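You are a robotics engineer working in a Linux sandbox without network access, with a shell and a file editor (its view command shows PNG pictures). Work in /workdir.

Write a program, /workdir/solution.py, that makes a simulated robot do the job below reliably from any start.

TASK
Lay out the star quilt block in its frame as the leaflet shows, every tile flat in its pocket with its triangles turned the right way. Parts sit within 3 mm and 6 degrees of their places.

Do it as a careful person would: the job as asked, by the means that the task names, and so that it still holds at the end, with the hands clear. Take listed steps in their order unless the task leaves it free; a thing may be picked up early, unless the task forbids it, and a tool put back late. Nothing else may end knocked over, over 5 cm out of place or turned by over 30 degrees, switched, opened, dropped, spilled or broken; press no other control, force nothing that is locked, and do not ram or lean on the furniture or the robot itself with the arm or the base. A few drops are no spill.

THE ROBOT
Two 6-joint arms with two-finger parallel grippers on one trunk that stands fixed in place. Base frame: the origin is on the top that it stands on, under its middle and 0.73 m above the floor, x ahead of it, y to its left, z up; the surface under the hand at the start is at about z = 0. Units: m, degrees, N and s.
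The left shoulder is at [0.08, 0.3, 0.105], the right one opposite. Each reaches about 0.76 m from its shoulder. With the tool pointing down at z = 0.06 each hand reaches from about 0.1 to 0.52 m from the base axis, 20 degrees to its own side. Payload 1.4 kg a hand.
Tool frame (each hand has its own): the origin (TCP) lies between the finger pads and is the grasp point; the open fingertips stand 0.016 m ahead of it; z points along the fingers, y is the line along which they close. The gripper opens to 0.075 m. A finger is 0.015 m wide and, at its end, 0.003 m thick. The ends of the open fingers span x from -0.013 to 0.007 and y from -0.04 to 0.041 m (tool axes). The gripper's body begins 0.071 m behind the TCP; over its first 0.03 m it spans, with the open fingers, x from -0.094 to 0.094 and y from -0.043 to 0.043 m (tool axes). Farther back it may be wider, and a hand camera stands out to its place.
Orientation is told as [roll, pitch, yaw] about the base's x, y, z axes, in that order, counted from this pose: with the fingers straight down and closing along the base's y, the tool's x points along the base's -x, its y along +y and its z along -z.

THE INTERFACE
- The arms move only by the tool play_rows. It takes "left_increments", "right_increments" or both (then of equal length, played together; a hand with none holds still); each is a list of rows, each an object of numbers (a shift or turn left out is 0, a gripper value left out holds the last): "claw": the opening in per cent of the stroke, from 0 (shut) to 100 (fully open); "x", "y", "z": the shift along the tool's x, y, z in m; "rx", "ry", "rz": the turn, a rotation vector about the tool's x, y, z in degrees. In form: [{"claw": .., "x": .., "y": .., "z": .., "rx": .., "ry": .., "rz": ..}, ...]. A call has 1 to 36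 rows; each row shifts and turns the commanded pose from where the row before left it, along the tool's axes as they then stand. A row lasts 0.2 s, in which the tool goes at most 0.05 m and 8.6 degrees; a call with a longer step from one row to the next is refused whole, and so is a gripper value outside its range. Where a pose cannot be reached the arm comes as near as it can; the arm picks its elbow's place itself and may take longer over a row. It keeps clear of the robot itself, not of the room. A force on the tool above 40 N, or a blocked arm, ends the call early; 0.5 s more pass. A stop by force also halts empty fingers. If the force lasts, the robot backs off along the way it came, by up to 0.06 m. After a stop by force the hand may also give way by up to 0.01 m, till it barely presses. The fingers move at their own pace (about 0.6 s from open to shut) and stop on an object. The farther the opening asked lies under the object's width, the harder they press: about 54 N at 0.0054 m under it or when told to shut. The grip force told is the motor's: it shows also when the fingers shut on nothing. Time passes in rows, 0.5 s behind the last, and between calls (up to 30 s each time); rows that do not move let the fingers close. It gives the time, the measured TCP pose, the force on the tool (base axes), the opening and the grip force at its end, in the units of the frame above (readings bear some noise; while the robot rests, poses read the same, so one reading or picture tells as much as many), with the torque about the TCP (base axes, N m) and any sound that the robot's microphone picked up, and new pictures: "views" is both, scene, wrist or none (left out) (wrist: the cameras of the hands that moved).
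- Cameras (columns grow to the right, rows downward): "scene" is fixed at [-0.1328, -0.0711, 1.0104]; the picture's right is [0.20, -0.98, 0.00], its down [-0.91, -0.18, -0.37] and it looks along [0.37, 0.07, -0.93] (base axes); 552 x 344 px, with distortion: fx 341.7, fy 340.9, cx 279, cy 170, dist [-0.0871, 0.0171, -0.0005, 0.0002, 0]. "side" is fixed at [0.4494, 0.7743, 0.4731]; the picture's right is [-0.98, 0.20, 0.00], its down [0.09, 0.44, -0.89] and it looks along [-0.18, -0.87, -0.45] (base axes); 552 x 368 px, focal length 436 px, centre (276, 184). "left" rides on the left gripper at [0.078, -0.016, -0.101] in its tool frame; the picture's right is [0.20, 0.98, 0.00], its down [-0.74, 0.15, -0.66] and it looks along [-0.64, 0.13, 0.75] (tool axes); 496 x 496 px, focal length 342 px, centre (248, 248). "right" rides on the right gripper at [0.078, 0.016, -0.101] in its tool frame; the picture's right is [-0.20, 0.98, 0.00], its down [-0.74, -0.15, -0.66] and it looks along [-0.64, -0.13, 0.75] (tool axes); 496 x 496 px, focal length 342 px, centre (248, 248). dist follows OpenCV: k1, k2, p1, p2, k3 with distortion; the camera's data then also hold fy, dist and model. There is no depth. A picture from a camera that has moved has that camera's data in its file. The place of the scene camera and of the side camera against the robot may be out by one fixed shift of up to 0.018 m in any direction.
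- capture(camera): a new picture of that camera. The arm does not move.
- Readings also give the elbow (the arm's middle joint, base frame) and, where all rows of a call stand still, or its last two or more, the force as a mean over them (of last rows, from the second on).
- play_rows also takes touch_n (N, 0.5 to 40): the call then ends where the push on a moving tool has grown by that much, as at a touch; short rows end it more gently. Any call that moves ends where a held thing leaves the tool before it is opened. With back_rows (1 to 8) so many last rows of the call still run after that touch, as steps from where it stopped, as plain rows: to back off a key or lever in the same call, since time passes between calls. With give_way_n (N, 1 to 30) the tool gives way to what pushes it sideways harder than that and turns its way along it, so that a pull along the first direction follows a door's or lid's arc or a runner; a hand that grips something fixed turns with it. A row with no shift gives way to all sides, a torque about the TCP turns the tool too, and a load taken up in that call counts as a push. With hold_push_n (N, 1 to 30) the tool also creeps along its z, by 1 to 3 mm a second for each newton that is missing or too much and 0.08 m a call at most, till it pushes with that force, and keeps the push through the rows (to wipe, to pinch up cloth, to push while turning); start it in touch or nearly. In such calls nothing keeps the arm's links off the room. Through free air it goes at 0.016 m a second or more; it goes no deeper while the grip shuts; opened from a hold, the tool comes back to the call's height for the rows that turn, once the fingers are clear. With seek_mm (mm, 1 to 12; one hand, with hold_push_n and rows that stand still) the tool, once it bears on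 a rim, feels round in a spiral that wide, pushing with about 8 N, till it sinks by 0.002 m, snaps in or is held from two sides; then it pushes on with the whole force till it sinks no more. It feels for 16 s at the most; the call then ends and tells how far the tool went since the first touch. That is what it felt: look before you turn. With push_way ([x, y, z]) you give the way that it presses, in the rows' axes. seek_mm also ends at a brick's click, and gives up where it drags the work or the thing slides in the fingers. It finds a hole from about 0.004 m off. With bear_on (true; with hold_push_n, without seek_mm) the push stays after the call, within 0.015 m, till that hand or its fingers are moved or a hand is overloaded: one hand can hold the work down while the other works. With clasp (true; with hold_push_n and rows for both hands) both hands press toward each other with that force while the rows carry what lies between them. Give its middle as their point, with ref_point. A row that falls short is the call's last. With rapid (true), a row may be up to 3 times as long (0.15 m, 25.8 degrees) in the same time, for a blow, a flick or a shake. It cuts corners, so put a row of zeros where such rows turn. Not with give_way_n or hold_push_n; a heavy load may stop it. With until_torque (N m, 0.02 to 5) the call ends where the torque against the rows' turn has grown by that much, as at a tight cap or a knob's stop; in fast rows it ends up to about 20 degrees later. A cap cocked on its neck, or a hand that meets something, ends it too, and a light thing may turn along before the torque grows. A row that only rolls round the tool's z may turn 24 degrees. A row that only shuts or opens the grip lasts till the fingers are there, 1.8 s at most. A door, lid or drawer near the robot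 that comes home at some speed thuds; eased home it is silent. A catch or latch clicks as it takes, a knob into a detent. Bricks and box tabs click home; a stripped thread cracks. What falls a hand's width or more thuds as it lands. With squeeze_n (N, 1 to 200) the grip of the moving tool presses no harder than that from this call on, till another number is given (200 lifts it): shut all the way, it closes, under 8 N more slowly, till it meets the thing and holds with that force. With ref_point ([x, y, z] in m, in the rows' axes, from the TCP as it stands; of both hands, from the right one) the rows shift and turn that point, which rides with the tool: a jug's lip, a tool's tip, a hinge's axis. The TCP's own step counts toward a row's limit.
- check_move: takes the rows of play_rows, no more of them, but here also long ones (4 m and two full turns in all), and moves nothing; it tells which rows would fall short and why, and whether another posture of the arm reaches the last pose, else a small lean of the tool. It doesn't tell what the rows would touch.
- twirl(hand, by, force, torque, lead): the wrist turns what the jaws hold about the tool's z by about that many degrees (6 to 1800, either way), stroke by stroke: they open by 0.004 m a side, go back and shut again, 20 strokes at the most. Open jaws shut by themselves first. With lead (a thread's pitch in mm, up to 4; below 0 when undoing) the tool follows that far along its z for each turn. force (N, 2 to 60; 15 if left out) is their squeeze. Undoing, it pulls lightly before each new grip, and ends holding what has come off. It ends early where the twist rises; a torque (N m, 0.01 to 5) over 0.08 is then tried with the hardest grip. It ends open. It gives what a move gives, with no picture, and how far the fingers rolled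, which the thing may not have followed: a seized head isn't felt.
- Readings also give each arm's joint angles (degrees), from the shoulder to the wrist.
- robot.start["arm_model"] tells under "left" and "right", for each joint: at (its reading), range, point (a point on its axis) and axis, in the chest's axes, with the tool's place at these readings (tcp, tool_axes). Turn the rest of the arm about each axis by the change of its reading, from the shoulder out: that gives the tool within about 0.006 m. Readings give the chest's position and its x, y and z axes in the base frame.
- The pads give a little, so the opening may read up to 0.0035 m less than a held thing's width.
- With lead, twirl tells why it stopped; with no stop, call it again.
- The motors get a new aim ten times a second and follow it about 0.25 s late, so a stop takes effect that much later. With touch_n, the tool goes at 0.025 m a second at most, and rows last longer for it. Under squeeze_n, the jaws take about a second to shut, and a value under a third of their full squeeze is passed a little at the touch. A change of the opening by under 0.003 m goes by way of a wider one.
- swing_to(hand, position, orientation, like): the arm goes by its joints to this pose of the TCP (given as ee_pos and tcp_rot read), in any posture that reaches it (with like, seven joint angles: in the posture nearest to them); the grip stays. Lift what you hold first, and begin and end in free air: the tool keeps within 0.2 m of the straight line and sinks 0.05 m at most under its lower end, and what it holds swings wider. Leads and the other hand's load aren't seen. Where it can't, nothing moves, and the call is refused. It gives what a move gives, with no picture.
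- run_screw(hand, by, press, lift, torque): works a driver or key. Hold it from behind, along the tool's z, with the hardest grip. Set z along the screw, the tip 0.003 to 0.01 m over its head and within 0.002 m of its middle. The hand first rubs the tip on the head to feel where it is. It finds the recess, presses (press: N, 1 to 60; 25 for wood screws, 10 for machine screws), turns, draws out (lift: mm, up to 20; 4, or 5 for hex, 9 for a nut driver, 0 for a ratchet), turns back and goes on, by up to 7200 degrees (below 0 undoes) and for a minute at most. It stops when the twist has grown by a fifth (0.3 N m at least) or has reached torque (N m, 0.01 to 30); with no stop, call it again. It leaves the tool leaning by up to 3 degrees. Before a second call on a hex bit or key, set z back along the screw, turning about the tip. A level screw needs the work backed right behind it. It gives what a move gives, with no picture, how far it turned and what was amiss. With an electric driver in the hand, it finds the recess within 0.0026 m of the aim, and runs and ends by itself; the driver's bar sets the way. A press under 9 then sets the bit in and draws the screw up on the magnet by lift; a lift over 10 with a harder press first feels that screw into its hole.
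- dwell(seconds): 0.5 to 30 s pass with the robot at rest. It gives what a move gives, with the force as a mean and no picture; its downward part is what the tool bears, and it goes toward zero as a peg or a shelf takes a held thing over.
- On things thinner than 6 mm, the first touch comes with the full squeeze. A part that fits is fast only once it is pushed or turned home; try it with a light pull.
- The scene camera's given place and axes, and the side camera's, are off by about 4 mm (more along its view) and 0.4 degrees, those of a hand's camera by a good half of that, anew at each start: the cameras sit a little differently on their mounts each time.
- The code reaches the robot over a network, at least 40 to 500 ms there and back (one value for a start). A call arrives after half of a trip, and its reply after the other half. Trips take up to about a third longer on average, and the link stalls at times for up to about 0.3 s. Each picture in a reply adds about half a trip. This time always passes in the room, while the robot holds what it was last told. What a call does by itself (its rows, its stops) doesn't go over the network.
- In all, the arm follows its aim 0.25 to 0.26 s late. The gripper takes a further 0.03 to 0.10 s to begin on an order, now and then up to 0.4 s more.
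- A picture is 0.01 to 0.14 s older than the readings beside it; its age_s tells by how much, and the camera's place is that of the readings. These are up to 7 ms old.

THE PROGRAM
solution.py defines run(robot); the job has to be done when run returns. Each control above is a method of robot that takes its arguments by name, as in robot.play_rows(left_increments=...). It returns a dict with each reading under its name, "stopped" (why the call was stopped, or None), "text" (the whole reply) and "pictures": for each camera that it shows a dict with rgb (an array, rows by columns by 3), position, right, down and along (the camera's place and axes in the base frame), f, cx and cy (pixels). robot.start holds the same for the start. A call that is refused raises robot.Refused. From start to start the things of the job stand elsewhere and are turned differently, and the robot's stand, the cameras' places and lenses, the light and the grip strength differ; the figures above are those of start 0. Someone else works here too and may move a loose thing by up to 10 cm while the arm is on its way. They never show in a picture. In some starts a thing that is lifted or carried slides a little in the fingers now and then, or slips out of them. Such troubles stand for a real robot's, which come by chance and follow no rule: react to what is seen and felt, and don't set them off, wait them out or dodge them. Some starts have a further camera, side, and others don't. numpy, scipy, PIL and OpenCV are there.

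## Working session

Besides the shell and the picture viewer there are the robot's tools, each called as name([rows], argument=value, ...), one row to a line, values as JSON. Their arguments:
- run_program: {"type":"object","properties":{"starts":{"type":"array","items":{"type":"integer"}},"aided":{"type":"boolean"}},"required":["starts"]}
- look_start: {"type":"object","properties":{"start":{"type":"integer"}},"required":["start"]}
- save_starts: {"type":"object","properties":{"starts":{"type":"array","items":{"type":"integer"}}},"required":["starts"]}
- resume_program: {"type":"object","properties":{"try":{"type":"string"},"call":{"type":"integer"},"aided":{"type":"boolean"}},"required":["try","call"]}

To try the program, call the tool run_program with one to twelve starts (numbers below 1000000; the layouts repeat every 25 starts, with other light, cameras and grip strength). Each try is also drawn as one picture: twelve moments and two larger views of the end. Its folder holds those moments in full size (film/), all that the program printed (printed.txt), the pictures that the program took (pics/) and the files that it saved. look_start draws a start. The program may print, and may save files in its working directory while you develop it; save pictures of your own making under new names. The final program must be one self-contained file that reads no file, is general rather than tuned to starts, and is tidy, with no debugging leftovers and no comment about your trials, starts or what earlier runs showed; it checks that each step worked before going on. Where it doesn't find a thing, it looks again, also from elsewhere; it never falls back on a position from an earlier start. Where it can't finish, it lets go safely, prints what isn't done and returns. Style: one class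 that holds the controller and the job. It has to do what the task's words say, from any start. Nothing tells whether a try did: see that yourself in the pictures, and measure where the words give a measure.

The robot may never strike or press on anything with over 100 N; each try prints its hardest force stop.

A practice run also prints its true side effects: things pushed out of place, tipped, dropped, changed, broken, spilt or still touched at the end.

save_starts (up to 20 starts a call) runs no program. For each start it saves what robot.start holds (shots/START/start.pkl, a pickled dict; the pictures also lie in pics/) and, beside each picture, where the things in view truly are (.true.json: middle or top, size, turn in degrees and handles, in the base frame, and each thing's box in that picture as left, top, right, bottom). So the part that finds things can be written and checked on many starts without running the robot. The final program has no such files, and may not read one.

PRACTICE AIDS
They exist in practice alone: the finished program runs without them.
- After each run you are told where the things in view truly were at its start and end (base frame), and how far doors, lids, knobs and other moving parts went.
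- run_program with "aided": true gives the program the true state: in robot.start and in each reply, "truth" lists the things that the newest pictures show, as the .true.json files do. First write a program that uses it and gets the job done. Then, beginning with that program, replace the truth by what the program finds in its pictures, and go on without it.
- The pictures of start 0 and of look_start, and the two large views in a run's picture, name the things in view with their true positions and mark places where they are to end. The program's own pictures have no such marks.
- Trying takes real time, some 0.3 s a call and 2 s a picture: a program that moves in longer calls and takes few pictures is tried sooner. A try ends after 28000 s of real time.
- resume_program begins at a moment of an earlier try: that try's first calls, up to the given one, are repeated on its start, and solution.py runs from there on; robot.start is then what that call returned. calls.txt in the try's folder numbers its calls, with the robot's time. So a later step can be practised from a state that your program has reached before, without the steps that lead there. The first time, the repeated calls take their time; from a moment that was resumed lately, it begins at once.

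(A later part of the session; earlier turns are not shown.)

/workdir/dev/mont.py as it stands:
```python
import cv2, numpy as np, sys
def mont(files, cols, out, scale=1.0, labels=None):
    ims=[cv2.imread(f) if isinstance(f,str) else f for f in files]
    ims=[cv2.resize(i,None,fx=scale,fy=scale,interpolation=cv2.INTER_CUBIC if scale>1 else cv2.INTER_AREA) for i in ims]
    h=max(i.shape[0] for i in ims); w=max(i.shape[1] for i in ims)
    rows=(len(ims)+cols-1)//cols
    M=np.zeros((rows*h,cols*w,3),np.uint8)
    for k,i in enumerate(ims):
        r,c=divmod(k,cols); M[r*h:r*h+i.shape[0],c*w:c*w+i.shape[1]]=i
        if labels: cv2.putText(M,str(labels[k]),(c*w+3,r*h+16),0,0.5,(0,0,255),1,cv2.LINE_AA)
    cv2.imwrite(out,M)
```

```bash
cd /workdir && cat src/2arm.py src/6job.py
```

```text
class QuiltBlock:
    """The controller and the job."""

    def __init__(self, robot):
        self.robot = robot
        self.random = np.random.default_rng(0)
        self.arms = [self.new_arm(hand, index) for index, hand in enumerate(HANDS)]
        self.belief = np.zeros(2 * len(ARM_DOUBT) + 3)
        self.doubt = np.diag(np.r_[ARM_DOUBT, ARM_DOUBT, FRAME_DOUBT] ** 2)
        self.bench = self.scene_fix = None
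        self.tiles, self.duds = [], []
        self.pockets = [self.new_pocket(row, column) for row in range(4) for column in range(4)]
        self.grasps, self.holds = self.new_grasps(), self.new_holds()
        self.wary, self.mishaps = False, []
        self.note(robot.start)
        for arm in self.arms:
            arm.aim = arm.read
            self.fit_mount(arm, robot.start["pictures"][arm.hand])

    # ------------------------------------------------------------------ arm model

    def new_arm(self, hand, index):
        start = self.robot.start
        model = start["arm_model"][hand]
        chest = pose(Rotation.from_matrix(np.transpose(start["chest axes"])).as_matrix(), start["chest position"])
        axes = np.array(model["axis"])[JOINTS] @ chest[:3, :3].T
        mirror = np.array([1, SIDE[hand], 1])
        camera = Rotation.from_matrix((CAMERA_AXES * mirror).T * [SIDE[hand], 1, 1]).as_matrix()
        return Record(hand=hand, part=slice(index * len(ARM_DOUBT), (index + 1) * len(ARM_DOUBT)),
                      zero=np.radians(model["at"])[JOINTS], limits=np.radians(model["range"])[JOINTS],
                      points=carry(chest, np.array(model["point"])[JOINTS]),
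                      axes=axes / np.linalg.norm(axes, axis=1, keepdims=True),
                      home=chest @ pose(Rotation.from_matrix(np.transpose(model["tool_axes"])).as_matrix(),
                                        model["tcp"]),
                      joints=np.radians(model["at"])[JOINTS], slack=np.zeros(6),
                      bracket=pose(camera, CAMERA_AT * mirror), mount=pose(camera, CAMERA_AT * mirror),
                      mount_support=-1, looks=0, held=None, parked=False)

    def forward(self, arm, joints):
        """Tool poses, Jacobians and joint places for rows of joint angles."""
        chain, axes, points = pose(np.tile(np.eye(3), (len(joints), 1, 1))), [], []
        for axis, point, angle in zip(arm.axes, arm.points, (joints - arm.zero).T):
            axes.append(chain[:, :3, :3] @ axis)
            points.append(chain[:, :3, :3] @ point + chain[:, :3, 3])
            turn = spin(np.outer(angle, axis))
            chain = chain @ pose(turn, point - turn @ point)
        tools, axes, points = chain @ arm.home, np.stack(axes, 1), np.stack(points, 1)
        jacobians = np.concatenate([np.cross(axes, tools[:, None, :3, 3] - points), axes], 2)
        return tools, jacobians.transpose(0, 2, 1), points

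    def error_slopes(self, arm, joints):
        """How each learnt figure moves the true tool away from the read one."""
        tools, jacobians, points = self.forward(arm, joints)
        ends = np.concatenate([points[:, 1:4], tools[:, None, :3, 3]], 1)
        masses = (ends[:, 1:] + ends[:, :-1]) / 2
        loads = [(np.cross(masses[:, k:] - ends[:, k, None], [0, 0, -1]).sum(1) * jacobians[:, 3:, k + 1]).sum(1)
                 for k in range(3)]
        camera = np.concatenate([np.zeros((len(joints), 3, 3)), tools[:, :3, :3]], 1)
        return np.concatenate([jacobians, jacobians[:, :, 1:4] * np.stack(loads, 1)[:, None], camera, jacobians], 2)

    def remembered(self, arm, joints):
        """The share of each learnt figure that still holds at these joint angles."""
        return np.exp(-np.tile(np.abs(joints - arm.joints), 3) / ARM_MEMORY)

    def errors(self, arm, joints):
        """The steps from read to true tool poses at these joint angles."""
        figures = self.belief[arm.part] * self.remembered(arm, joints)
        return np.einsum("nij,nj->ni", self.error_slopes(arm, joints), figures)

    def tool(self, arm):
        """Where the hand truly is, as far as is known."""
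        slopes = self.error_slopes(arm, arm.joints[None])[0]
        return nudged(arm.read, slopes @ self.belief[arm.part] + slopes[:, :6] @ arm.slack)

    def polar(self, arm, T):
        """A tool pose as the wrist's radius and bearing, the height, the roll and the lean."""
        wrist = T[..., :3, :3] @ WRIST + T[..., :3, 3] - arm.points[0]
        bearing, yaw = np.arctan2(wrist[..., 1], wrist[..., 0]), yaw_of(T[..., :3, :3] @ DOWN)
        lean = turn_of(spin(np.multiply.outer(-yaw, [0, 0, 1])) @ T[..., :3, :3] @ DOWN)
        return np.stack([np.hypot(wrist[..., 0], wrist[..., 1]), bearing, T[..., 2, 3],
                         wrap(yaw - bearing), lean[..., 0], lean[..., 1]], -1)

    def from_polar(self, arm, values):
        radius, bearing, height, roll, *lean = values
        turn = spin([0, 0, bearing + roll]) @ spin([*lean, 0]) @ DOWN
        at = (arm.points[0] - turn @ WRIST)[:2] + radius * np.array([np.cos(bearing), np.sin(bearing)])
        return pose(turn, (*at, height))

    def solve(self, arm, goals):
        """Joint readings that put the hand truly at these poses, and their room to the joint limits."""
        away = self.polar(arm, goals) - self.polar(arm, arm.home)
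        joints = np.tile(arm.zero, (len(goals), 1))
        joints[:, 0] += away[:, 1] * np.sign(arm.axes[0, 2])
        joints[:, 5] += away[:, 3] * np.sign(arm.axes[5, 2])
        for _ in range(9):
            tools, jacobians, _ = self.forward(arm, joints)
            miss, across = gap(tools, goals), jacobians.transpose(0, 2, 1)
            damped = np.linalg.solve(across @ jacobians + 1e-5 * np.eye(6), across)
            step = np.einsum("nij,nj->ni", damped, miss)
            joints += step * np.minimum(1, 0.5 / (np.abs(step).max(1, keepdims=True) + 1e-9))
        joints -= np.einsum("nij,nj->ni", damped, self.errors(arm, joints))
        room = np.minimum(joints - arm.limits[:, 0], arm.limits[:, 1] - joints).min(1)
        return joints, np.where(np.abs(miss).max(1) < 0.002, room, -1)

    # ------------------------------------------------------------------ motion

    def note(self, reply):
        """Take in new readings."""
        self.clock = reply["clock"]
        for arm in self.arms:
            joints = np.radians(reply[arm.hand + "_joint angles"])[JOINTS]
            keep, fresh = np.ones(len(self.belief)), np.zeros(len(self.belief))
            keep[arm.part] = self.remembered(arm, joints)
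            fresh[arm.part] = ARM_DOUBT ** 2 * (1 - keep[arm.part] ** 2)
            self.belief, self.doubt = self.belief * keep, self.doubt * np.outer(keep, keep) + np.diag(fresh)
            arm.slack = np.clip(arm.slack - (joints - arm.joints), -BACKLASH, BACKLASH)
            turn = Rotation.from_euler("xyz", reply[arm.hand + "_tcp_rot"], degrees=True).as_matrix()
            arm.joints, arm.read = joints, pose(turn @ DOWN, reply[arm.hand + "_ee_pos"])
            arm.opening, arm.upthrust = reply[arm.hand + "_width"], reply[arm.hand + "_ft_force"][2]

    def rows(self, start, path, pace, twist):
        rows = []
        for goal in path:
            step = inverse(start) @ goal
            turn = turn_of(step)
            count = int(max(np.linalg.norm(step[:3, 3]) / pace, np.linalg.norm(turn) / twist)) + 1
            for done in range(count):
                values = np.r_[spin(-turn * done / count) @ step[:3, 3], turn / DEG] / count
                rows.append(dict(zip(("x", "y", "z", "rx", "ry", "rz"), values.tolist())))
            start = goal
        return rows

    def play(self, arm, path, pace=0.03, opening=None):
        """Lead the commanded pose along a path. False if the arm was stopped or fell short."""
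        rows = self.rows(arm.aim, path, pace, 7.5 * DEG)
        if opening is not None:
            rows[0]["claw"] = 100 * opening / STROKE
        arm.aim, arm.parked = path[-1], False
        for first in range(0, len(rows), 36):
            reply = self.robot.play_rows(**{arm.hand + "_increments": rows[first:first + 36]})
            self.note(reply)
            if reply["stopped"] or "out of reach" in reply["text"]:
                arm.aim = arm.read
                return False
        return True

    def set_grip(self, arm, opening):
        self.note(self.robot.play_rows(**{arm.hand + "_increments": [{"claw": 100 * float(opening) / STROKE}]}))

    def press(self, arm):
        """How far the command lies under the hand."""
        return gap(arm.aim, arm.read)[2]

    def bears_down(self, arm):
        return self.press(arm) > 0.012 and arm.upthrust > 4

    def shift(self, arm, step, pace=0.01, opening=None):
        return self.play(arm, [nudged(arm.aim, np.asarray(step, float))], pace, opening)

    def misfit(self, arm, goal, level, height, turn):
        """The step to a goal for the fingertips, and its size as a share of the tolerances."""
        tool = self.tool(arm)
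        tip = pose(at=(0, 0, FINGERTIP))
        miss = gap(tool @ tip, goal @ tip)
        return gap(tool, goal), max(np.hypot(*miss[:2]) / level, abs(miss[2]) / height, np.abs(miss[3:]).max() / turn)

    def settle(self, arm, goal, level=0.001, height=0.0015, turn=1.0 * DEG, tries=7, opening=None):
        """Bring the hand to a near pose, working off what friction and sag leave. False if it was held up."""
        for _ in range(tries):
            step, size = self.misfit(arm, goal, level, height, turn)
            if size < 1 and opening is None:
                break
            held_up = step[2] < -height and self.bears_down(arm)
            if held_up or not self.shift(arm, step * (1 if size > 4 else 0.7), opening=opening):
                return False
            opening = None
        return True

    def road(self):
        return HIGH_ROAD if self.wary else LOW_ROAD

    def rise(self, arm, opening=None):
        """Lift the fingertips straight up to the height for travel."""
        for _ in range(3):
            lack = self.road() - carry(self.tool(arm), np.array([0, 0, FINGERTIP]))[2]
            if (lack < 0.005 and not opening) or not self.shift(arm, [0, 0, max(lack, 0), 0, 0, 0], 0.015, opening):
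                break
            opening = None

    def route(self, arm, goal, then=()):
        """Commanded poses that swing the hand to a goal clear of the room and the robot, or None.
        The poses in `then` have to be open from there as well."""
        here = self.tool(arm)
        first, last = self.polar(arm, here), self.polar(arm, goal)
        need = min(0.012, self.room_around(arm, np.array([here, goal])).min() - 0.003)
        for low, high in ((0.22, 1.0), (0.25, 0.41), (0.27, 0.37), (0.29, 0.32), (0.26, 0.26)):
            corners = np.array([first, first, last, last])
            corners[1:3, 0] = np.clip(corners[1:3, 0], low, high)
            path = []
            for a, b in zip(corners, corners[1:]):
                turn = max(abs(b - a)[[1, 3, 4, 5]].max(), abs((b - a)[[1, 3]].sum()))
                count = int(np.ceil(max(abs(b - a)[[0, 2]].max() / 0.03, turn / (14 * DEG))))
                path += [self.from_polar(arm, values) for values in np.linspace(a, b, count + 1)[1:]]
            path = np.array(path[:-1] + [goal] + list(then))
            joints, room = self.solve(arm, path)
            if room.min() < 0.5 * DEG or self.room_around(arm, path[:len(path) - len(then)]).min() < need:
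                continue
            aims = [nudged(T, -error) for T, error in zip(path, self.errors(arm, joints))]
            rows = self.rows(arm.aim, aims[::-1][::1 + len(aims) // 37][::-1], 1.0, np.pi)
            if "fall short" not in self.robot.check_move(**{arm.hand + "_increments": rows})["text"]:
                return aims[:len(aims) - len(then)]
        return None

    def swing(self, arm, goal, then=(), opening=None):
        """Rise and go to a pose in free air. There the command lies near the reading, which sets
        the record of it right again after a row that fell short."""
        self.rise(arm)
        path = self.route(arm, goal, then)
        arrived = path is not None and self.play(arm, path, opening=opening)
        arm.aim = nudged(arm.read, np.clip(gap(arm.read, arm.aim), -LAG, LAG))
        return arrived

    def travel(self, arm, goal, then=(), opening=None):
        """Go to a pose above the work, with the other arm out of the way."""
        for other in self.arms:
            if other is not arm:
                self.park(other)
        return self.swing(arm, goal, then, opening)

    def park(self, arm):
        """Fold the arm up and away to its own side."""
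        for bearing in (40, 25, 10, 0):
            goal = self.from_polar(arm, [0.23, SIDE[arm.hand] * bearing * DEG, 0.12, 0, 0, 0])
            if not arm.parked and self.room_around(arm, goal[None])[0] > 0.03:
                arm.parked = self.swing(arm, goal)

    # ------------------------------------------------------------------ the job

    def scene(self):
        return self.robot.capture(camera="scene")["pictures"]["scene"]

    def look_at(self, arm, points, rolls):
        """Look at some points with a hand's camera; None if the arm finds no pose for it."""
        for tool in self.vantages(arm, points, rolls):
            if self.travel(arm, tool, opening=STROKE):
                return self.look(arm)
        return None

    def look_closer(self, arm, tile):
        """Give a tile whose place is only roughly known a look of its own."""
        if tile.rough and self.knows(tile):
            self.look_at(arm, carry(tile.pose, SQUARE * [0.05, 0.05, 0.01]), (-90, -45, 0, 45, 90))

    def stretch(self, arm):
        """Hold the arm out ahead, which uncovers what it hides when parked."""
        self.swing(arm, self.from_polar(arm, [0.34, -SIDE[arm.hand] * 10 * DEG, 0.12, 0, 0, 0]))

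    def take_bearings(self):
        """Find the frame, learn both arms' errors against it, and find the tiles."""
        pictures = [self.robot.start["pictures"]["scene"]]
        found = [self.find_frame(self.view_of(pictures[0]))]
        self.bench = found[0].pose if found[0].score > 0.3 else None
        for shift_arm in (self.park, self.stretch, self.park):
            for arm in self.arms:
                shift_arm(arm)
            pictures.append(self.scene())
            found.append(self.find_frame(self.view_of(pictures[-1])))
            best = max(found, key=lambda frame: frame.score)
            if best.score > 0.35:
                break
        self.bench = best.pose
        self.belief[-3:] = *best.pose[:2, 3], yaw_of(best.pose)
        for arm in sorted(self.arms, key=lambda arm: np.hypot(*(best.pose[:3, 3] - arm.points[0])[:2])):
            for rolls in ((-20, 0, 20), (60, 90), (-60, -90), (-40, 40), (0,)):
                if arm.looks < 3:
                    self.look_at(arm, carry(self.frame(), np.array([p.seat[:3, 3] for p in self.pockets])), rolls)
            pictures.insert(0, self.scene())
        self.bench = self.frame()
        self.scene_fix = pose(at=self.bench[:3, 3] - best.pose[:3, 3])
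        for picture in pictures[::-1]:
            self.survey(picture)
        return any(arm.looks for arm in self.arms)

    def look_round(self, place):
        """Look at a spot of the table with the nearer hand, or else with the other."""
        points = place + SQUARE * [0.06, 0.06, 0]
        for arm in sorted(self.arms, key=lambda arm: np.hypot(*(place - arm.points[0])[:2])):
            if self.look_at(arm, points, (-90, -45, 0, 45, 90)):
                break

    def searches(self):
        """Ever wider ways of looking for a tile that is not known; pauses after each."""
        self.wary = True
        for shift_arm in (self.park, self.stretch):
            for arm in self.arms:
                shift_arm(arm)
            self.survey(self.scene())
            yield True
        self.duds = []
        places = [(x, y, 0.025) for x in (-0.14, -0.05, 0.04, 0.12) for y in np.arange(-0.42, 0.43, 0.12)]
        for place in sorted(places, key=lambda place: np.hypot(*place[:2])):
            self.look_round(carry(self.bench, np.array(place)))
            self.survey(self.scene())
            yield True

    def note_mishap(self, T):
        """From now on reckon with tiles in odd places, and have a look under this pose."""
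        self.wary = True
        self.mishaps.append(np.r_[T[:2, 3], SEAT])

    def has_tile(self, arm):
        """Whether the fingers still stand as far apart as a tile is wide."""
        if arm.held and arm.opening < 0.037:
            arm.held = None
            self.note_mishap(self.tool(arm))
        return arm.held is not None

    def aims(self, move, T):
        """The tool's poses just short of a tile at this pose and round it."""
        goal = (flat(*T[:3, 3], yaw_of(T)) if move.level else T) @ move.hold
        way = np.array([0, 0, 1]) if move.level else -goal[:3, 2] if move.place is None else T[:3, 2]
        depth = ((carry(T, CORNERS) - carry(goal, np.array([0, 0, FINGERTIP]))) @ way).max()
        return nudged(goal, np.r_[(depth + 0.01) * way, 0, 0, 0]), goal

    def approach(self, move):
        """Bring the open fingers round a tile, by sight. Gives that pose, or None if the plan no longer holds."""
        arm, tile, planned = move.arm, move.tile, move.tile.pose
        over, goal = self.aims(move, planned)
        if not self.travel(arm, self.aloft(over if move.place is None else goal), then=[goal], opening=STROKE):
            move.trouble[move.choice] += NEVER
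            self.look_closer(arm, tile)
            return None
        crowding = self.crowding(goal[None], tile)[0]
        for stage in range(5):
            if not any(tile is seen for seen in self.look(arm).measured):
                move.trouble[move.choice[:2]] += 3
                self.look_closer(arm, tile)
                if not self.knows(tile) or (tile.rough and move.trouble.min(2).sum() > 8):
                    self.forget(tile)
                    self.duds.append((tile.colour, planned))
                return None
            alike = tile.pose
            if tile.colour == "green" or move.place is None:
                alike = alike @ flat(0, 0, 0, np.round(yaw_of(inverse(alike) @ planned) / np.pi * 2) * np.pi / 2)
            if tile.colour == "green":
                tile.pose = alike
            change, (over, goal) = gap(planned, alike), self.aims(move, alike)
            if (tile.pocket or np.hypot(*change[:2]) > 0.015 or np.abs(change[3:]).max() > 10 * DEG
                    or self.crowding(goal[None], tile)[0] > crowding + 2):
                move.trouble[move.choice] += 0.1
                return None
            if stage and self.misfit(arm, over, 0.002, 0.004, 2 * DEG)[1] < 1:
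                self.settle(arm, goal, level=0.0018, height=0.0015, turn=2 * DEG, tries=5)
                if self.misfit(arm, goal, 0.0035, 0.003, 4 * DEG)[1] < 1:
                    return goal
                break
            widths = np.array([0.06, 0.056, 0.052, 0.049]) + 0.008 * move.skew
            opening = next((w for w in widths if self.finger_room(goal[None], w, tile)[0] > 0.0015), widths[-1])
            if not self.settle(arm, over, level=0.0014, height=0.003, tries=5, opening=None if stage else opening):
                break
        move.trouble[move.choice[:2]] += 0.5
        move.trouble[move.choice] += 4
        return None

    def pick(self, move):
        """Grip a tile and lift it. False unless the fingers hold it."""
        arm, tile = move.arm, move.tile
        goal = self.approach(move)
        if goal is not None:
            self.set_grip(arm, 0.03)
            if 0.037 < arm.opening < 0.056:
                arm.held = Record(colour=tile.colour, grip=inverse(goal) @ tile.pose, sure=False)
                self.forget(tile)
                self.shift(arm, [0, 0, 0.012, 0, 0, 0], pace=0.006)
            else:
                move.trouble[move.choice] += 4
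                tile.rough = self.wary = True
                self.set_grip(arm, 0.052)
        self.rise(arm)
        return self.has_tile(arm)

    def let_go(self, arm):
        """Ease the fingers open in small steps, as the neighbours stand close, draw them out upwards,
        and see where the tile lies."""
        tile = self.new_tile(arm.held.colour, self.tool(arm) @ arm.held.grip)
        tile.rough, arm.held = False, None
        for opening in arm.opening + np.linspace(-0.005, 0.005, 4):
            self.set_grip(arm, opening)
        self.shift(arm, [0, 0, 0.022 + max(0, self.press(arm)), 0, 0, 0], pace=0.006)
        self.rise(arm, opening=STROKE)
        self.doubt[-3:, -3:] += np.diag([0.0005, 0.0005, 0.2 * DEG]) ** 2
        self.look(arm)
        return tile

    def insert(self, move):
        """Carry the held tile to its pocket, line it up by sight and set it in."""
        arm = move.arm

        def goal(height):
            return raised(self.frame() @ move.place, height) @ inverse(arm.held.grip)

        def watch():
            view = self.look(arm) if self.has_tile(arm) else None
            return view is not None and view.located and arm.held.sure and square()

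        def square():
            closing = np.abs(arm.held.grip[1, :2]).max() > np.cos(6 * DEG)
            upright = tilt_of(pose(DOWN) @ arm.held.grip) < 35 * DEG
            return closing and upright and not self.blockers(self.frame() @ move.place)

        def hover(above, **tolerances):
            return self.settle(arm, goal(above), **tolerances) and self.has_tile(arm)

        if not self.travel(arm, self.aloft(goal(0)), then=[goal(0)]) or not watch():
            return False
        if self.crowding(goal(0)[None])[0] > 8 or not hover(0.027, level=0.002, height=0.005, tries=3):
            return False
        for allowance in (0.0025, 0.003, 0.0035, 0.0035):
            for _ in range(5):
                if not hover(0.011, level=0.0008, height=0.0025, turn=0.8 * DEG, tries=5) or not watch():
                    return False
                if self.misfit(arm, goal(0.011), 0.0011, 0.003, 1.2 * DEG)[1] < 1:
                    break
            self.lower(arm, goal(0))
            if not watch():
                return False
            proud = heights(self.tool(arm) @ arm.held.grip)[4:].max() + HALF[2] - SEAT
            if proud < allowance:
                return self.let_go(arm).pocket is not None
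            self.shift(arm, [0, 0, 0.006 + max(0, self.press(arm)), 0, 0, 0])
            if proud > 0.014 or not self.has_tile(arm) or self.crowding(goal(0)[None])[0] > 8:
                break
        return False

    def lower(self, arm, goal):
        """Sink to a pose at which the held tile rests on something, and press lightly."""
        for attempt in range(3):
            step = gap(self.tool(arm), goal)
            spare = 0.011 - self.press(arm) if attempt else np.inf
            if step[2] > -0.0006 or spare < 0.001:
                break
            if not self.shift(arm, [*0.5 * step[:2], max(step[2] - 0.001, -spare), 0, 0, 0], pace=0.003):
                break

    def set_aside(self, move):
        """Put the held tile down on a free spot, as flat as can be; on the planned spot if that can be done."""
        arm = move.arm
        self.rise(arm)
        if not self.has_tile(arm):
            return
        tools = self.restings(arm.held.grip, self.spots() or self.spots(0))
        costs = tilt_of(tools @ arm.held.grip) / (10 * DEG) + tilt_of(tools @ pose(DOWN)) / (40 * DEG)
        if move.pocket is None and move.place is not None:
            tools, costs = np.vstack([tools, [move.place @ move.hold]]), np.r_[costs, -10]
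        costs += self.reach_costs(arm, tools) + self.crowding(tools) + 3 * apart(tools, self.tool(arm))
        for _ in range(12):
            tool, place = tools[costs.argmin()], tools[costs.argmin()] @ arm.held.grip
            if costs.min() < NEVER / 2 and self.travel(arm, self.aloft(tool), then=[tool]) and self.has_tile(arm):
                self.look(arm)
                if not self.blockers(place, room=0.058):
                    spot = min(self.spots(0), key=lambda spot: apart(spot, place))
                    goal = raised(tool, max(spot[2, 3] - HALF[2] - heights(tool @ arm.held.grip).min(), -0.004))
                    if self.settle(arm, raised(goal, 0.008), level=0.003, height=0.003, turn=2 * DEG):
                        self.lower(arm, goal)
                        if self.has_tile(arm):
                            self.let_go(arm)
            if not self.has_tile(arm):
                return
            costs += NEVER * (apart(tools, tool) < 0.03) * (np.abs(gap(tools, tool)[:, 5]) < 100 * DEG)
        self.put_down(arm)

    def put_down(self, arm):
        """Lower the held tile where it is, till it rests on something, and let it go."""
        for _ in range(30):
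            resting = self.bears_down(arm) or heights(self.tool(arm) @ arm.held.grip).min() < 0.001
            if resting or not self.shift(arm, [0, 0, -0.006, 0, 0, 0]):
                break
        if self.has_tile(arm):
            self.let_go(arm)

    def carry_out(self, move):
        """Make one move. After a slip or a failed insertion, look at the place where it happened."""
        arm = move.arm
        if self.pick(move) and move.pocket:
            if self.insert(move):
                self.wary &= bool(self.strays()) or any(self.lacking(colour) > 0 for colour in COLOURS)
            elif self.has_tile(arm) or not self.mishaps:
                move.pocket.trouble[move.choice[0]] += 0.3
                move.pocket.trouble[move.choice[0], (move.choice[1] + move.turn) % 4] += 1
                self.note_mishap(self.frame() @ move.place)
        if self.has_tile(arm):
            self.set_aside(move)
        while self.mishaps:
            self.look_round(self.mishaps.pop())

    def inspect(self):
        """Look over the block once more. False if a pocket is not filled as it should be."""
        unchecked = [tile for tile in self.tiles if tile.pocket]
        for _ in range(6):
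            if unchecked:
                points = np.array([tile.pose[:3, 3] for tile in unchecked[:4]])
                arm = min(self.arms, key=lambda arm: np.hypot(*(points.mean(0) - arm.points[0])[:2]))
                view = self.look_at(arm, points, (-90, -45, 0, 45, 90))
                unchecked = [tile for tile in unchecked[1:] + unchecked[:1]
                             if not (view and any(tile is seen for seen in view.measured))]
        return not any(self.open_pockets(colour) for colour in COLOURS)

    def lay_out(self):
        """Fill the pockets colour by colour, in the leaflet's order. A colour is left once nothing more helps."""
        colours, best = list(COLOURS), -1
        while any(self.open_pockets(colour) for colour in colours):
            placed = len(self.tiles) - len(self.loose())
            if placed > best:
                best, deadline, searches = placed, self.clock + PATIENCE, self.searches()
            colour = next(colour for colour in colours if self.open_pockets(colour))
            move = self.choose(colour) if self.clock < deadline else None
            if move:
                self.carry_out(move)
            elif not (self.clock < deadline and next(searches, False)):
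                colours.remove(colour)
                best = -1

    def run(self):
        """Do the job, leave the hands empty and clear, and tell what is not done."""
        try:
            for _ in range(2 if self.take_bearings() else 0):
                self.lay_out()
                if self.inspect():
                    break
        except self.robot.Refused as refusal:
            print("The robot refused a call:", refusal)
        for arm in self.arms:
            if self.has_tile(arm):
                self.put_down(arm)
            self.park(arm)
        missing = [pocket for colour in COLOURS for pocket in self.open_pockets(colour)]
        for pocket in missing:
            print(f"Not done: the {pocket.colour} tile in row {pocket.row + 1}, column {pocket.column + 1}.")
        if not missing:
            print("The star block is laid out.")


def run(robot):
    QuiltBlock(robot).run()
```

```bash
cd /workdir && cat dev/replay.py dev/build.sh; cat dev/logger.py 2>/dev/null | head -120; ls dev; head -45 runs/025_start96/calls.txt; ls runs/025_start96 runs/025_start96/pics | head -60; cat runs/025_start96/printed.txt
```

```text
"""replay(run, hook): replays the run's own solution.py on its log. hook(job, arm, view, index, reply) after each look."""
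import sys,glob,pickle,numpy as np,cv2; sys.path.insert(0,'/workdir/dev')
from mont import mont
np.set_printoptions(suppress=True,linewidth=170,precision=2)
def rundir(run): return (glob.glob(f'/workdir/runs/{run}') or sorted(glob.glob(f'/workdir/runs/{run}*'))[-1:])[0]
def load(run): return pickle.load(open(rundir(run)+'/log.pkl','rb'))
def unpack(o): return dict(o,pictures={n:dict(p,rgb=cv2.imdecode(p['rgb'],1) if p['rgb'].ndim<3 else p['rgb']) for n,p in o.get('pictures',{}).items()})
class Done(BaseException): pass
class Fake:
    class Refused(Exception): pass
    def __init__(s,L,stop): s.L=L; s.i=0; s.start=L[0][2]; s.stop=stop
    def __getattr__(s,name):
        def call(**k):
            if s.i+1>=min(len(s.L),s.stop+1): raise Done()
            s.i+=1; assert s.L[s.i][0]==name,(s.i,name,s.L[s.i][0]); return unpack(s.L[s.i][2])
        return call
def replay(run,hook=None,stop=10**9,patch=None):
    G={}; exec(open(rundir(run)+'/solution.py').read(),G); L=load(run); r=Fake(L,stop)
    class H(G['Dev']):
        def look(s,arm):
            v=super().look(arm)
            if hook: hook(s,arm,v,r.i,L[r.i][2],G)
            return v
    if patch: patch(H,G)
    j=H(G['Logged'](r))
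    try: j.run()
    except Done: pass
    return j,G
def draw(j,G,v,arm=None):
    im=np.ascontiguousarray(v.rgb[...,::-1].astype(np.uint8))
    def box(T,col):
        P=G['carry'](T,G['CORNERS'])
        if ((P-v.eye[:3,3])@v.eye[:3,2]).min()<0.02: return
        uv=j.project(v,P)
        for a,b in G['EDGES'][[0,1,2,3,4,9],:2]: cv2.line(im,tuple((uv[a]*16-8).round().astype(int)),tuple((uv[b]*16-8).round().astype(int)),col,1,cv2.LINE_AA,4)
    for t in j.tiles: box(t.pose,(255,0,255) if t.rough else (0,255,0) if t.pocket else (0,0,255))
    if arm and arm.held: box(j.tool(arm)@arm.held.grip,(255,255,0))
    mk=j.frame_marks(v,j.frame())
    for u in j.project(v,G['carry'](j.frame(),mk[:,:3])): cv2.circle(im,tuple((u*16-8).round().astype(int)),12,(255,0,0),-1,cv2.LINE_AA,4)
    return im
def show(run,calls,cols=3,scale=1.0):
    ims=[];lab=[]
    def hook(j,arm,v,i,o,G):
        if i+1 in calls: ims.append(draw(j,G,v,arm)); lab.append(i+1)
    j,G=replay(run,hook,max(calls)); mont(ims,cols,'/workdir/view/a.png',scale,lab); return j,G
if __name__=='__main__': show(sys.argv[1],[int(a) for a in sys.argv[2:]])
#!/bin/bash
cd /workdir; cat src/[1-6]*.py > solution.py
if [ "$1" = dev ]; then cat dev/tail.py >> solution.py; [ -n "$2" ] && echo "Dev.LIMIT = $2" >> solution.py; fi
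python -m py_compile solution.py && wc -l solution.py
awk.pkl
awk_fit0.pkl
awk_fit1.pkl
brief.py
build.sh
common.py
data
data.py
drift.py
drops.py
ends.py
exp6.py
exp7.py
exp_open.py
exphead.py
findview.py
fing.py
fix_tail.py
frameviews.pkl
fy.pkl
geom.pkl
geom.py
good_v3.py
good_v4.py
harvest.py
judge.py
kin.py
lib.py
mont.py
moved.py
off.py
phase.py
rel_exp.py
rel_exp2.py
replay.py
sub.py
t1.py
t10.py
t11.py
t12.py
t2.py
t20.py
t21.py
t22.py
t23.py
t24.py
t25.py
t26.py
t27.py
t28.py
t3.pkl
t3.py
t4.py
t40.py
t41.py
t42.py
t43.py
t44.py
t45.py
t4b.py
t5.py
t50.py
t51.py
t52.py
t53.py
t54.py
t55.py
t56.py
t57.py
t6.py
t60.py
t61.py
t7.py
t7b.py
t8.py
t8b.py
t8c.py
t9.py
tail.py
1 0.3 s check_move
2 2.9 s play_rows
3 3.0 s check_move
4 6.0 s play_rows
5 6.1 s capture
6 6.3 s check_move
7 9.8 s play_rows
8 9.8 s capture
9 10.5 s check_move
10 12.3 s play_rows
11 12.3 s capture
12 12.6 s check_move
13 16.8 s play_rows
14 16.9 s capture
15 17.1 s capture
16 17.3 s check_move
17 20.5 s play_rows
18 20.6 s check_move
19 25.8 s play_rows
20 25.9 s capture
21 27.2 s play_rows
22 27.3 s check_move
23 31.5 s play_rows
24 31.6 s capture
25 32.2 s check_move
26 38.4 s play_rows
27 38.5 s capture
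28 38.7 s capture
29 40.0 s check_move
30 46.2 s play_rows
31 46.3 s check_move
32 49.3 s play_rows
33 49.4 s capture
34 50.0 s check_move
35 53.0 s play_rows
36 53.1 s capture
37 54.6 s play_rows
38 54.7 s capture
39 56.2 s play_rows
40 57.0 s play_rows
41 57.8 s play_rows
42 59.0 s play_rows
43 60.0 s play_rows
44 61.4 s play_rows
45 61.5 s check_move
runs/025_start96:
calls.txt
film
film.png
pics
printed.txt
solution.py

runs/025_start96/pics:
000_left.json
000_left.png
000_right.json
000_right.png
000_scene.json
000_scene.png
000_side.json
000_side.png
006_scene.json
006_scene.png
009_right.json
009_right.png
013_right.json
013_right.png
016_right.json
016_right.png
017_scene.json
017_scene.png
023_left.json
023_left.png
028_left.json
028_left.png
032_left.json
032_left.png
033_scene.json
033_scene.png
039_right.json
039_right.png
043_right.json
043_right.png
045_right.json
045_right.png
056_right.json
056_right.png
060_right.json
060_right.png
063_right.json
063_right.png
071_right.json
071_right.png
075_right.json
075_right.png
078_right.json
078_right.png
082_right.json
082_right.png
084_right.json
084_right.png
093_right.json
093_right.png
098_right.json
Not done: the gold tile in row 1, column 2.
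Not done: the gold tile in row 1, column 3.
Not done: the green tile in row 1, column 1.
Not done: the green tile in row 1, column 4.
```

```bash
cd /workdir && cat dev/tail.py; cat runs/025_start96/pics/023_left.json; echo; cat runs/025_start96/pics/000_left.json; echo; cat runs/026_start96/notes.txt | head -60; cat dev/mont.py; sed -n 1,80p src/5plan.py
```

```text
# ---- dev tail
import pickle, time, traceback
LOG = []
NOTES = []
def say(*a):
    NOTES.append('%d ' % len(LOG) + ' '.join(str(x) for x in a))
def mm(v): return np.round(np.asarray(v) * 1000, 1)
def twist(v): return np.round(np.asarray(v) * np.r_[[1000] * 3, [1 / DEG] * 3], 1)
def brief(T): return '(%.1f %.1f %.1f y%.1f t%.1f)' % (*(T[:3, 3] * 1000), yaw_of(T) / DEG, tilt_of(T) / DEG)

class Logged:
    def __init__(s, robot):
        s.r = robot; s.start = robot.start; s.Refused = robot.Refused; LOG.append(('start', {}, robot.start))
    def __getattr__(s, name):
        def call(**k):
            o = getattr(s.r, name)(**k)
            c = dict(o); c['pictures'] = {n: dict(p, rgb=cv2.imencode('.png', p['rgb'])[1]) for n, p in o.get('pictures', {}).items()}
            LOG.append((name, k, c))
            if o.get('stopped'): say('STOPPED', o['stopped'])
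            if name == 'play_rows' and 'out of reach' in o['text']: say('SHORT', [l for l in o['text'].split('\n') if 'out of reach' in l])
            return o
        return call

class Dev(QuiltBlock):
    LIMIT = 10 ** 9
    DROPS = 0
    MOST = 3
    def play(s, arm, path, pace=0.03, opening=None):
        if s.DROPS and arm.held and arm.opening > 0.037 and opening is None and getattr(s, 'dropped', 0) < s.MOST and not s.wary:
            rows = s.rows(arm.aim, path, pace, 7.5 * DEG)
            dice = np.random.default_rng(int(abs(arm.read[0, 3]) * 1e4) + len(LOG))
            hit = np.nonzero(dice.random(len(rows)) < s.DROPS * (1 if pace == 0.03 else 0.3) * (2 if s.over_frame(path[-1][:3, 3], 0.02) else 1) * np.linspace(0.3, 1.7, len(rows)))[0]
            if len(hit) and hit[0] < 33:
                k = int(hit[0]); rows = [dict(r) for r in rows[:k + 2]]; rows[k]['claw'] = 72; rows[k].setdefault('x', 0)
                s.dropped = getattr(s, 'dropped', 0) + 1
                s.note(s.robot.play_rows(**{arm.hand + '_increments': rows})); say('  INJECTED DROP', k, brief(s.tool(arm)))
                s.shift_up = s.robot.play_rows(**{arm.hand + '_increments': [{'z': -0.012}, {'z': -0.012}, {'x': 0}, {'claw': 40}]}); s.note(s.shift_up)
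                arm.aim, arm.parked = arm.read, False
                return False
        return super().play(arm, path, pace, opening)
    def choose(s, colour):
        t = time.process_time(); m = super().choose(colour)
        if m: say('PLAN', colour, m.arm.hand, brief(m.tile.pose), 'rough' * m.tile.rough, 'wary' * s.wary, 'grasp', m.choice[1], STYLES[m.choice[2]][:3] if m.place is not None else ('STRAY', np.round(HOLDS[m.choice[2]] / [DEG, 1e-3, 1e-3])), '->', (m.pocket.row, m.pocket.column) if m.pocket else '' if m.place is None else brief(m.place), 'cpu %.1f' % (time.process_time() - t))
        else: say('PLAN', colour, None, len(s.loose(colour)))
        return m
    def carry_out(s, m):
        s.count = getattr(s, 'count', 0) + 1
        if s.count > s.LIMIT or len(LOG) > 1500: raise s.robot.Refused('limit')
        super().carry_out(m)
    def match_frame(s, view, cov, pivot):
        f = super().match_frame(view, cov, pivot); s.ff = f; return f
    def look(s, arm):
        t = time.process_time(); v = super().look(arm); f = s.ff
        say('  look', arm.hand, 'loc' if v.located else 'NOLOC', 'sup %.0f/%.2f strain %.0f' % (f.support, f.share, f.strain), twist(f.step), 'meas', len(v.measured), 'tiles', len(s.tiles),
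            ('held %s %s' % (arm.held.sure, brief(inverse(s.frame()) @ s.tool(arm) @ arm.held.grip))) if arm.held else '', 'cpu %.1f' % (time.process_time() - t))
        return v
    def settle(s, arm, goal, **k):
        n = len(LOG); r = super().settle(arm, goal, **k); say('    settle', r, len(LOG) - n, twist(gap(s.tool(arm), goal))); return r
    def lower(s, arm, goal):
        n = len(LOG); super().lower(arm, goal); say('    lower', len(LOG) - n, twist(gap(s.tool(arm), goal)), 'press', mm(gap(arm.aim, arm.read)[:3]), LOG[-1][2].get(arm.hand + '_ft_force'))
    def pick(s, m):
        r = super().pick(m); say(' pick', r, 'width', m.arm.opening); return r
    def insert(s, m):
        r = super().insert(m); say(' insert', r); return r
    def let_go(s, arm):
        t = super().let_go(arm); say(' let go', brief(inverse(s.frame()) @ t.pose), 'seated' if t.pocket else 'loose', 'known' if s.knows(t) else 'UNKNOWN'); return t
    def take_bearings(s):
        r = super().take_bearings(); say('FRAME', brief(s.bench), 'fix', mm(s.scene_fix[:3, 3]), [len(s.loose(c)) for c in COLOURS]); return r

def run(robot):
    try:
        Dev(Logged(robot)).run()
    except Exception:
        say(traceback.format_exc()); print(traceback.format_exc()[-700:])
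    finally:
        pickle.dump(LOG, open('log.pkl', 'wb')); open('notes.txt', 'w').write('\n'.join(NOTES) + '\n')
{"position": [0.2099, 0.0395, 0.185], "right": [0.9575, 0.2884, 0.0011], "down": [0.2164, -0.7209, 0.6583], "along": [0.1906, -0.6301, -0.7527], "f": 341.9, "cx": 248.0, "cy": 248.0, "age_s": 0.042}
{"position": [0.3189, 0.2806, 0.2169], "right": [-0.2029, 0.9792, 0.0025], "down": [0.7651, 0.157, 0.6245], "along": [0.6111, 0.1286, -0.7811], "f": 341.9, "cx": 248.0, "cy": 248.0, "age_s": 0.044}
9   look right loc sup 241/0.96 strain 1 [-2.8  4.2 -0.7  1.1 -1.7  0.6] meas 0 tiles 0  cpu 0.4
12   look right loc sup 221/0.99 strain 1 [ 0.9 -0.2 -0.3  0.2 -0.1  0. ] meas 0 tiles 0  cpu 0.1
15   look right loc sup 236/0.98 strain 3 [ 1.6  0.4  0.5  0.4 -0.3 -0.2] meas 0 tiles 0  cpu 0.1
21   look left loc sup 204/0.94 strain 9 [-33.5  15.4   7.5   2.6   0.5  -3.4] meas 0 tiles 0  cpu 0.4
24   look left loc sup 72/0.90 strain 25 [-1.6 -4.7  0.  -0.5  1.1 -0.2] meas 0 tiles 0  cpu 0.1
27   look left loc sup 89/0.67 strain 17 [-0.1 -1.3  2.7  0.3  0.2 -0.1] meas 0 tiles 0  cpu 0.1
28 FRAME (287.7 -200.7 0.0 y0.2 t0.0) fix [-15.7  -0.2  -0. ] [4, 8, 4]
28 PLAN blue right (309.4 -529.4 19.1 y175.9 t0.1) rough  grasp 1 (0, 0, 0) -> (1, 1) cpu 0.1
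33   look right NOLOC sup 0/0.00 strain 0 [-0.  0.  0.  0.  0.  0.] meas 1 tiles 16  cpu 0.1
33  pick False width 0.075
33 PLAN blue right (315.2 -517.0 22.6 y163.7 t0.0)   grasp 2 (0, 0, 0) -> (1, 1) cpu 0.1
36   look right NOLOC sup 0/0.00 strain 0 [-0.  0.  0.  0.  0.  0.] meas 1 tiles 16  cpu 0.1
38     settle True 2 [ 0.3  0.3  0.8 -0.1  0.1 -0.1]
39   look right NOLOC sup 0/0.00 strain 0 [-0.  0.  0.  0.  0.  0.] meas 1 tiles 16  cpu 0.1
40     settle True 1 [-0.3 -0.  -0.3 -0.1 -0.2 -0.4]
43  pick True width 0.043
46   look right loc sup 123/0.98 strain 4 [ 1.  -1.   1.3 -0.   0.1 -0.2] meas 0 tiles 15 held True (24.8 25.6 67.2 y-90.5 t0.4) cpu 0.1
48     settle True 2 [-0.1 -0.1 -1.9  0.1  0.  -0.3]
49     settle True 1 [-0.4 -0.5 -0.8 -0.   0.1 -0.4]
50   look right loc sup 109/0.94 strain 1 [-0.1  0.3  0.3  0.  -0.1  0. ] meas 0 tiles 15 held True (26.6 26.4 40.5 y-89.8 t0.2) cpu 0.1
51     lower 1 [ 0.1  0.2 -0.1  0.1  0.2 -0.3] press [0.6 0.  4. ] [0.5, 0.4, 0.9]
52   look right loc sup 105/0.98 strain 4 [-0.6  0.4  0.2 -0.  -0.   0.1] meas 0 tiles 15 held True (26.7 26.1 28.7 y-89.9 t0.4) cpu 0.1
59   look right loc sup 134/0.91 strain 1 [-0.4  0.1  0.3 -0.1  0.1  0.1] meas 3 tiles 16  cpu 0.3
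59  let go (26.9 25.6 29.0 y-90.0 t0.0) seated known
59  insert True
59 PLAN blue right (287.4 -444.4 19.1 y-0.6 t0.0) rough  grasp 0 (0, 0, 0) -> (2, 1) cpu 0.1
62   look right NOLOC sup 0/0.00 strain 0 [0. 0. 0. 0. 0. 0.] meas 3 tiles 16  cpu 0.4
64     settle True 2 [ 1.3  0.6  0.2 -0.1  0.1  0.3]
65   look right NOLOC sup 0/0.00 strain 0 [0. 0. 0. 0. 0. 0.] meas 3 tiles 16  cpu 0.4
67     settle True 2 [-1.1 -1.   0.2  0.2  0.2 -0.1]
70  pick True width 0.043
73   look right loc sup 161/0.97 strain 1 [-0.1  0.4 -0.6  0.  -0.1 -0. ] meas 0 tiles 15 held True (-27.6 25.5 68.6 y-0.0 t1.0) cpu 0.1
74     settle True 1 [ 0.9  0.6 -4.6  0.3 -0.4  0.1]
78     settle True 4 [-0.5 -0.6 -0.1  0.1  0.1  0. ]
79   look right loc sup 137/0.92 strain 4 [-0.6  0.9 -0.1  0.1  0.  -0. ] meas 0 tiles 15 held True (-25.4 26.1 40.2 y-0.3 t0.3) cpu 0.1
81     lower 2 [-0.2 -0.1 -0.  -0.1 -0.   0.1] press [-0.4 -0.8  3.6] [0.3, -0.6, 1.5]
82   look right loc sup 133/0.94 strain 3 [-0.1  0.7 -0.2  0.1 -0.  -0. ] meas 1 tiles 15 held True (-25.7 25.8 28.9 y-0.1 t0.6) cpu 0.1
89   look right loc sup 186/0.95 strain 0 [-0.3 -0.  -0.  -0.   0.   0.1] meas 2 tiles 16  cpu 0.1
89  let go (-25.8 25.8 29.0 y0.3 t0.0) seated known
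89  insert True
89 PLAN blue right (368.4 -28.9 20.2 y89.8 t0.0)   grasp 3 (-10, 0, 0) -> (1, 2) cpu 0.1
92   look right loc sup 21/0.91 strain 1 [ 1.4  0.6  1.2  0.2 -0.3 -0. ] meas 1 tiles 16  cpu 0.1
93     settle True 1 [ 0.5  0.4 -1.8 -0.2 -0.1 -0. ]
94   look right loc sup 15/1.00 strain 0 [ 0.6 -0.2 -0.2 -0.  -0.  -0. ] meas 1 tiles 16  cpu 0.1
95     settle True 1 [-0.1 -0.6 -0.8  0.   0.3  0.2]
98  pick True width 0.043
101   look right loc sup 149/0.97 strain 1 [-0.1 -0.1 -0.8 -0.1  0.3 -0.1] meas 0 tiles 15 held True (27.7 -24.9 67.8 y179.9 t0.6) cpu 0.1
103     settle True 2 [ 0.4  0.8 -3.  -0.1  0.2  0.3]
106     settle True 3 [ 0.4 -0.1  1.1 -0.1 -0.2 -0.1]
107   look right loc sup 149/0.97 strain 0 [ 0.2  0.3  0.3  0.1 -0.1  0. ] meas 0 tiles 15 held True (25.4 -26.8 39.1 y-179.7 t0.7) cpu 0.1
109     lower 2 [ 0.2  0.8  0.1 -0.2 -0.6 -0.3] press [-0.1 -0.9  4.4] [-1.2, -0.4, 2.5]
110   look right loc sup 132/0.96 strain 1 [-0.  -0.4 -0.2 -0.  -0.   0. ] meas 1 tiles 15 held True (25.9 -26.6 29.1 y-179.8 t0.7) cpu 0.1
117   look right loc sup 184/0.94 strain 1 [ 0.1  0.3 -0.1 -0.   0.1  0.1] meas 2 tiles 16  cpu 0.2
117  let go (25.7 -26.6 29.0 y-179.2 t0.0) seated known
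117  insert True
117 PLAN blue right (184.6 -369.2 19.1 y-58.1 t0.1) rough  grasp 0 (0, 0, 0) -> (2, 2) cpu 0.0
120   look right NOLOC sup 3/1.00 strain 0 [-0.2  0.2 -0.4  0.1  0.1  0. ] meas 1 tiles 16  cpu 0.2
122     settle True 2 [ 0.9  0.5  0.1  0.1 -0.2  0.4]
123   look right NOLOC sup 4/1.00 strain 0 [-0.3  0.5 -0.8  0.1  0.2  0. ] meas 1 tiles 16  cpu 0.1
124     settle True 1 [-0.6  0.1 -0.3  0.1  0.1  0.1]
import cv2, numpy as np, sys
def mont(files, cols, out, scale=1.0, labels=None):
    ims=[cv2.imread(f) if isinstance(f,str) else f for f in files]
    ims=[cv2.resize(i,None,fx=scale,fy=scale,interpolation=cv2.INTER_CUBIC if scale>1 else cv2.INTER_AREA) for i in ims]
    h=max(i.shape[0] for i in ims); w=max(i.shape[1] for i in ims)
    rows=(len(ims)+cols-1)//cols
    M=np.zeros((rows*h,cols*w,3),np.uint8)
    for k,i in enumerate(ims):
        r,c=divmod(k,cols); M[r*h:r*h+i.shape[0],c*w:c*w+i.shape[1]]=i
        if labels: cv2.putText(M,str(labels[k]),(c*w+3,r*h+16),0,0.5,(0,0,255),1,cv2.LINE_AA)
    cv2.imwrite(out,M)

    # ------------------------------------------------------------------ planning

    def new_grasps(self):
        """Tool poses in a tile's axes, by quarter turn and style."""
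        return np.array([[flat(0, 0, 0.006 * abs(np.sin(lean * DEG)) + 0.001, (90 * quarter + skew) * DEG)
                          @ pose(DOWN) @ pose(spin([0, lean * DEG, 0]), (-aside, 0, 0)) @ pose(at=(0, 0, -FINGERTIP))
                          for lean, aside, skew, _ in STYLES] for quarter in range(4)])

    def new_holds(self):
        """Tool poses all round a tile, in its axes, by quarter turn and hold."""
        return np.array([[flat(0, 0, 0.001, quarter * np.pi / 2) @ pose(DOWN, (along, 0, 0))
                          @ pose(spin([0, lean, 0])) @ pose(at=(0, 0, -FINGERTIP - back))
                          for lean, along, back in HOLDS] for quarter in range(4)])

    def grasps_at(self, T):
        """All grasps of a tile at this pose. The cramped styles take no account of its tilt."""
        return np.where(CRAMPED[:, None, None], flat(*T[:3, 3], yaw_of(T)), T) @ self.grasps

    def aloft(self, tools):
        return raised(tools, self.road() - tools[..., 2, 3] - FINGERTIP * tools[..., 2, 2])

    def hull(self, opening):
        half = np.vstack([FINGER_HULL + [0, opening / 2, 0], BODY_HULL])
        return np.vstack([half, half * [1, -1, 1]])

    def room_around(self, arm, tools):
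        """The hand's distance from the leaflet, the walls and the mast at each of these poses."""
        bearing = self.polar(arm, tools)[:, 1, None] + np.array([-25, 0, 25]) * DEG
        motor = carry(tools, WRIST[None] + [0, 0, -0.135]) + 0.095 * np.stack(
            [np.cos(bearing), np.sin(bearing), 0 * bearing], -1)
        points = np.concatenate([carry(tools, self.hull(STROKE)), motor], 1)
        room = np.linalg.norm(points[..., :2] - MAST, axis=-1) - 0.025
        if self.bench is not None:
            x, y, z = np.moveaxis(carry(inverse(self.bench), points), -1, 0)
            front = (LEAFLET_FOOT + LEAFLET_SLOPE * z - x) / np.hypot(1, LEAFLET_SLOPE)
            leaflet = np.max([front, np.abs(y) - LEAFLET_HALF, z - LEAFLET_TOP], 0)
            room = np.min([room, leaflet, BACK_WALL - x, y - SIDE_WALL], 0)
        return room.min(1)

    def finger_room(self, tools, opening, skip=None):
        """The hand's distance from the table, the board, the frame and the other tiles."""
        points = carry(tools, self.hull(opening))
        boxes = [(self.bench, BOARD_BOX), (self.frame(), FRAME_BOX)]
        boxes += [(tile.pose, HALF + 0.002 * tile.rough) for tile in self.tiles
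                  if tile is not skip and apart(tools, tile.pose).min() < 0.16]
        return np.min([points[..., 2]] + [above_box(carry(inverse(T), points), half) for T, half in boxes], 0).min(1)

    def reach_costs(self, arm, tools):
        """How awkward it is for an arm to take these poses and to lift from them."""
        costs = np.full(len(tools), NEVER)
        polar = self.polar(arm, tools)
        likely = (polar[:, 0] < 0.58) & (np.abs(polar[:, 3]) < 130 * DEG)
        if likely.any():
            both = np.concatenate([tools[likely], self.aloft(tools[likely])])
            joints = self.solve(arm, both)[1].reshape(2, -1).min(0)
            room = self.room_around(arm, both).reshape(2, -1).min(0)
            costs[likely] = (1.5 * ramp(-joints, -10 * DEG, -2 * DEG) + ramp(-room, -0.03, -0.01)
                             + 2 * ramp(-polar[likely, 0], -0.2, -0.12) + NEVER * ((joints < 2 * DEG) | (room < 0.006)))
        return costs

    def crowding(self, tools, skip=None):
        """The cost of what stands near the fingers at these poses."""
        tight, wide = (self.finger_room(tools, opening, skip) for opening in (0.049, 0.057))
        return ramp(-wide, -0.002, 0.002) + 12 * ramp(-tight, -0.0005, 0.004) + NEVER * (tight < -0.008)

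    def grasp_costs(self, places, skips):
        """Costs by arm, place, quarter turn and style of holding a tile at these poses."""
        tools = np.array([self.grasps_at(T).reshape(-1, 4, 4) for T in places])
        crowding = np.array([self.crowding(some, skip) for some, skip in zip(tools, skips)])
        costs = np.array([self.reach_costs(arm, tools.reshape(-1, 4, 4)) for arm in self.arms]) + crowding.ravel()
        return costs.reshape(2, len(places), 4, len(STYLES)) + np.array(STYLES)[:, 3]

    def blockers(self, T, skip=None, room=0.046):
        return [tile for tile in self.loose() if tile is not skip and apart(tile.pose, T) < room]

    def spots(self, room=0.066):
        """Free, flat places where a tile can be put down to be gripped anew."""
        spots = [flat(x, side * y, BOARD_BOX[2] + HALF[2], 0)
                 for x in (-0.08, -0.04, 0, 0.04, 0.08) for y in (0.165, 0.205, 0.245, 0.285) for side in (1, -1)]
```

```bash
cd /workdir/dev && python -c "
from mont import mont
import cv2
d='/workdir/runs/025_start96/pics/'
names=['006_scene','009_right','013_right','016_right','023_left','028_left','032_left','039_right','043_right']
ims=[cv2.resize(cv2.imread(d+n+'.png'),(496,496)) for n in names]
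mont(ims,3,'/workdir/view/a.png',0.9,names)
"
```

```text
(no output)
```

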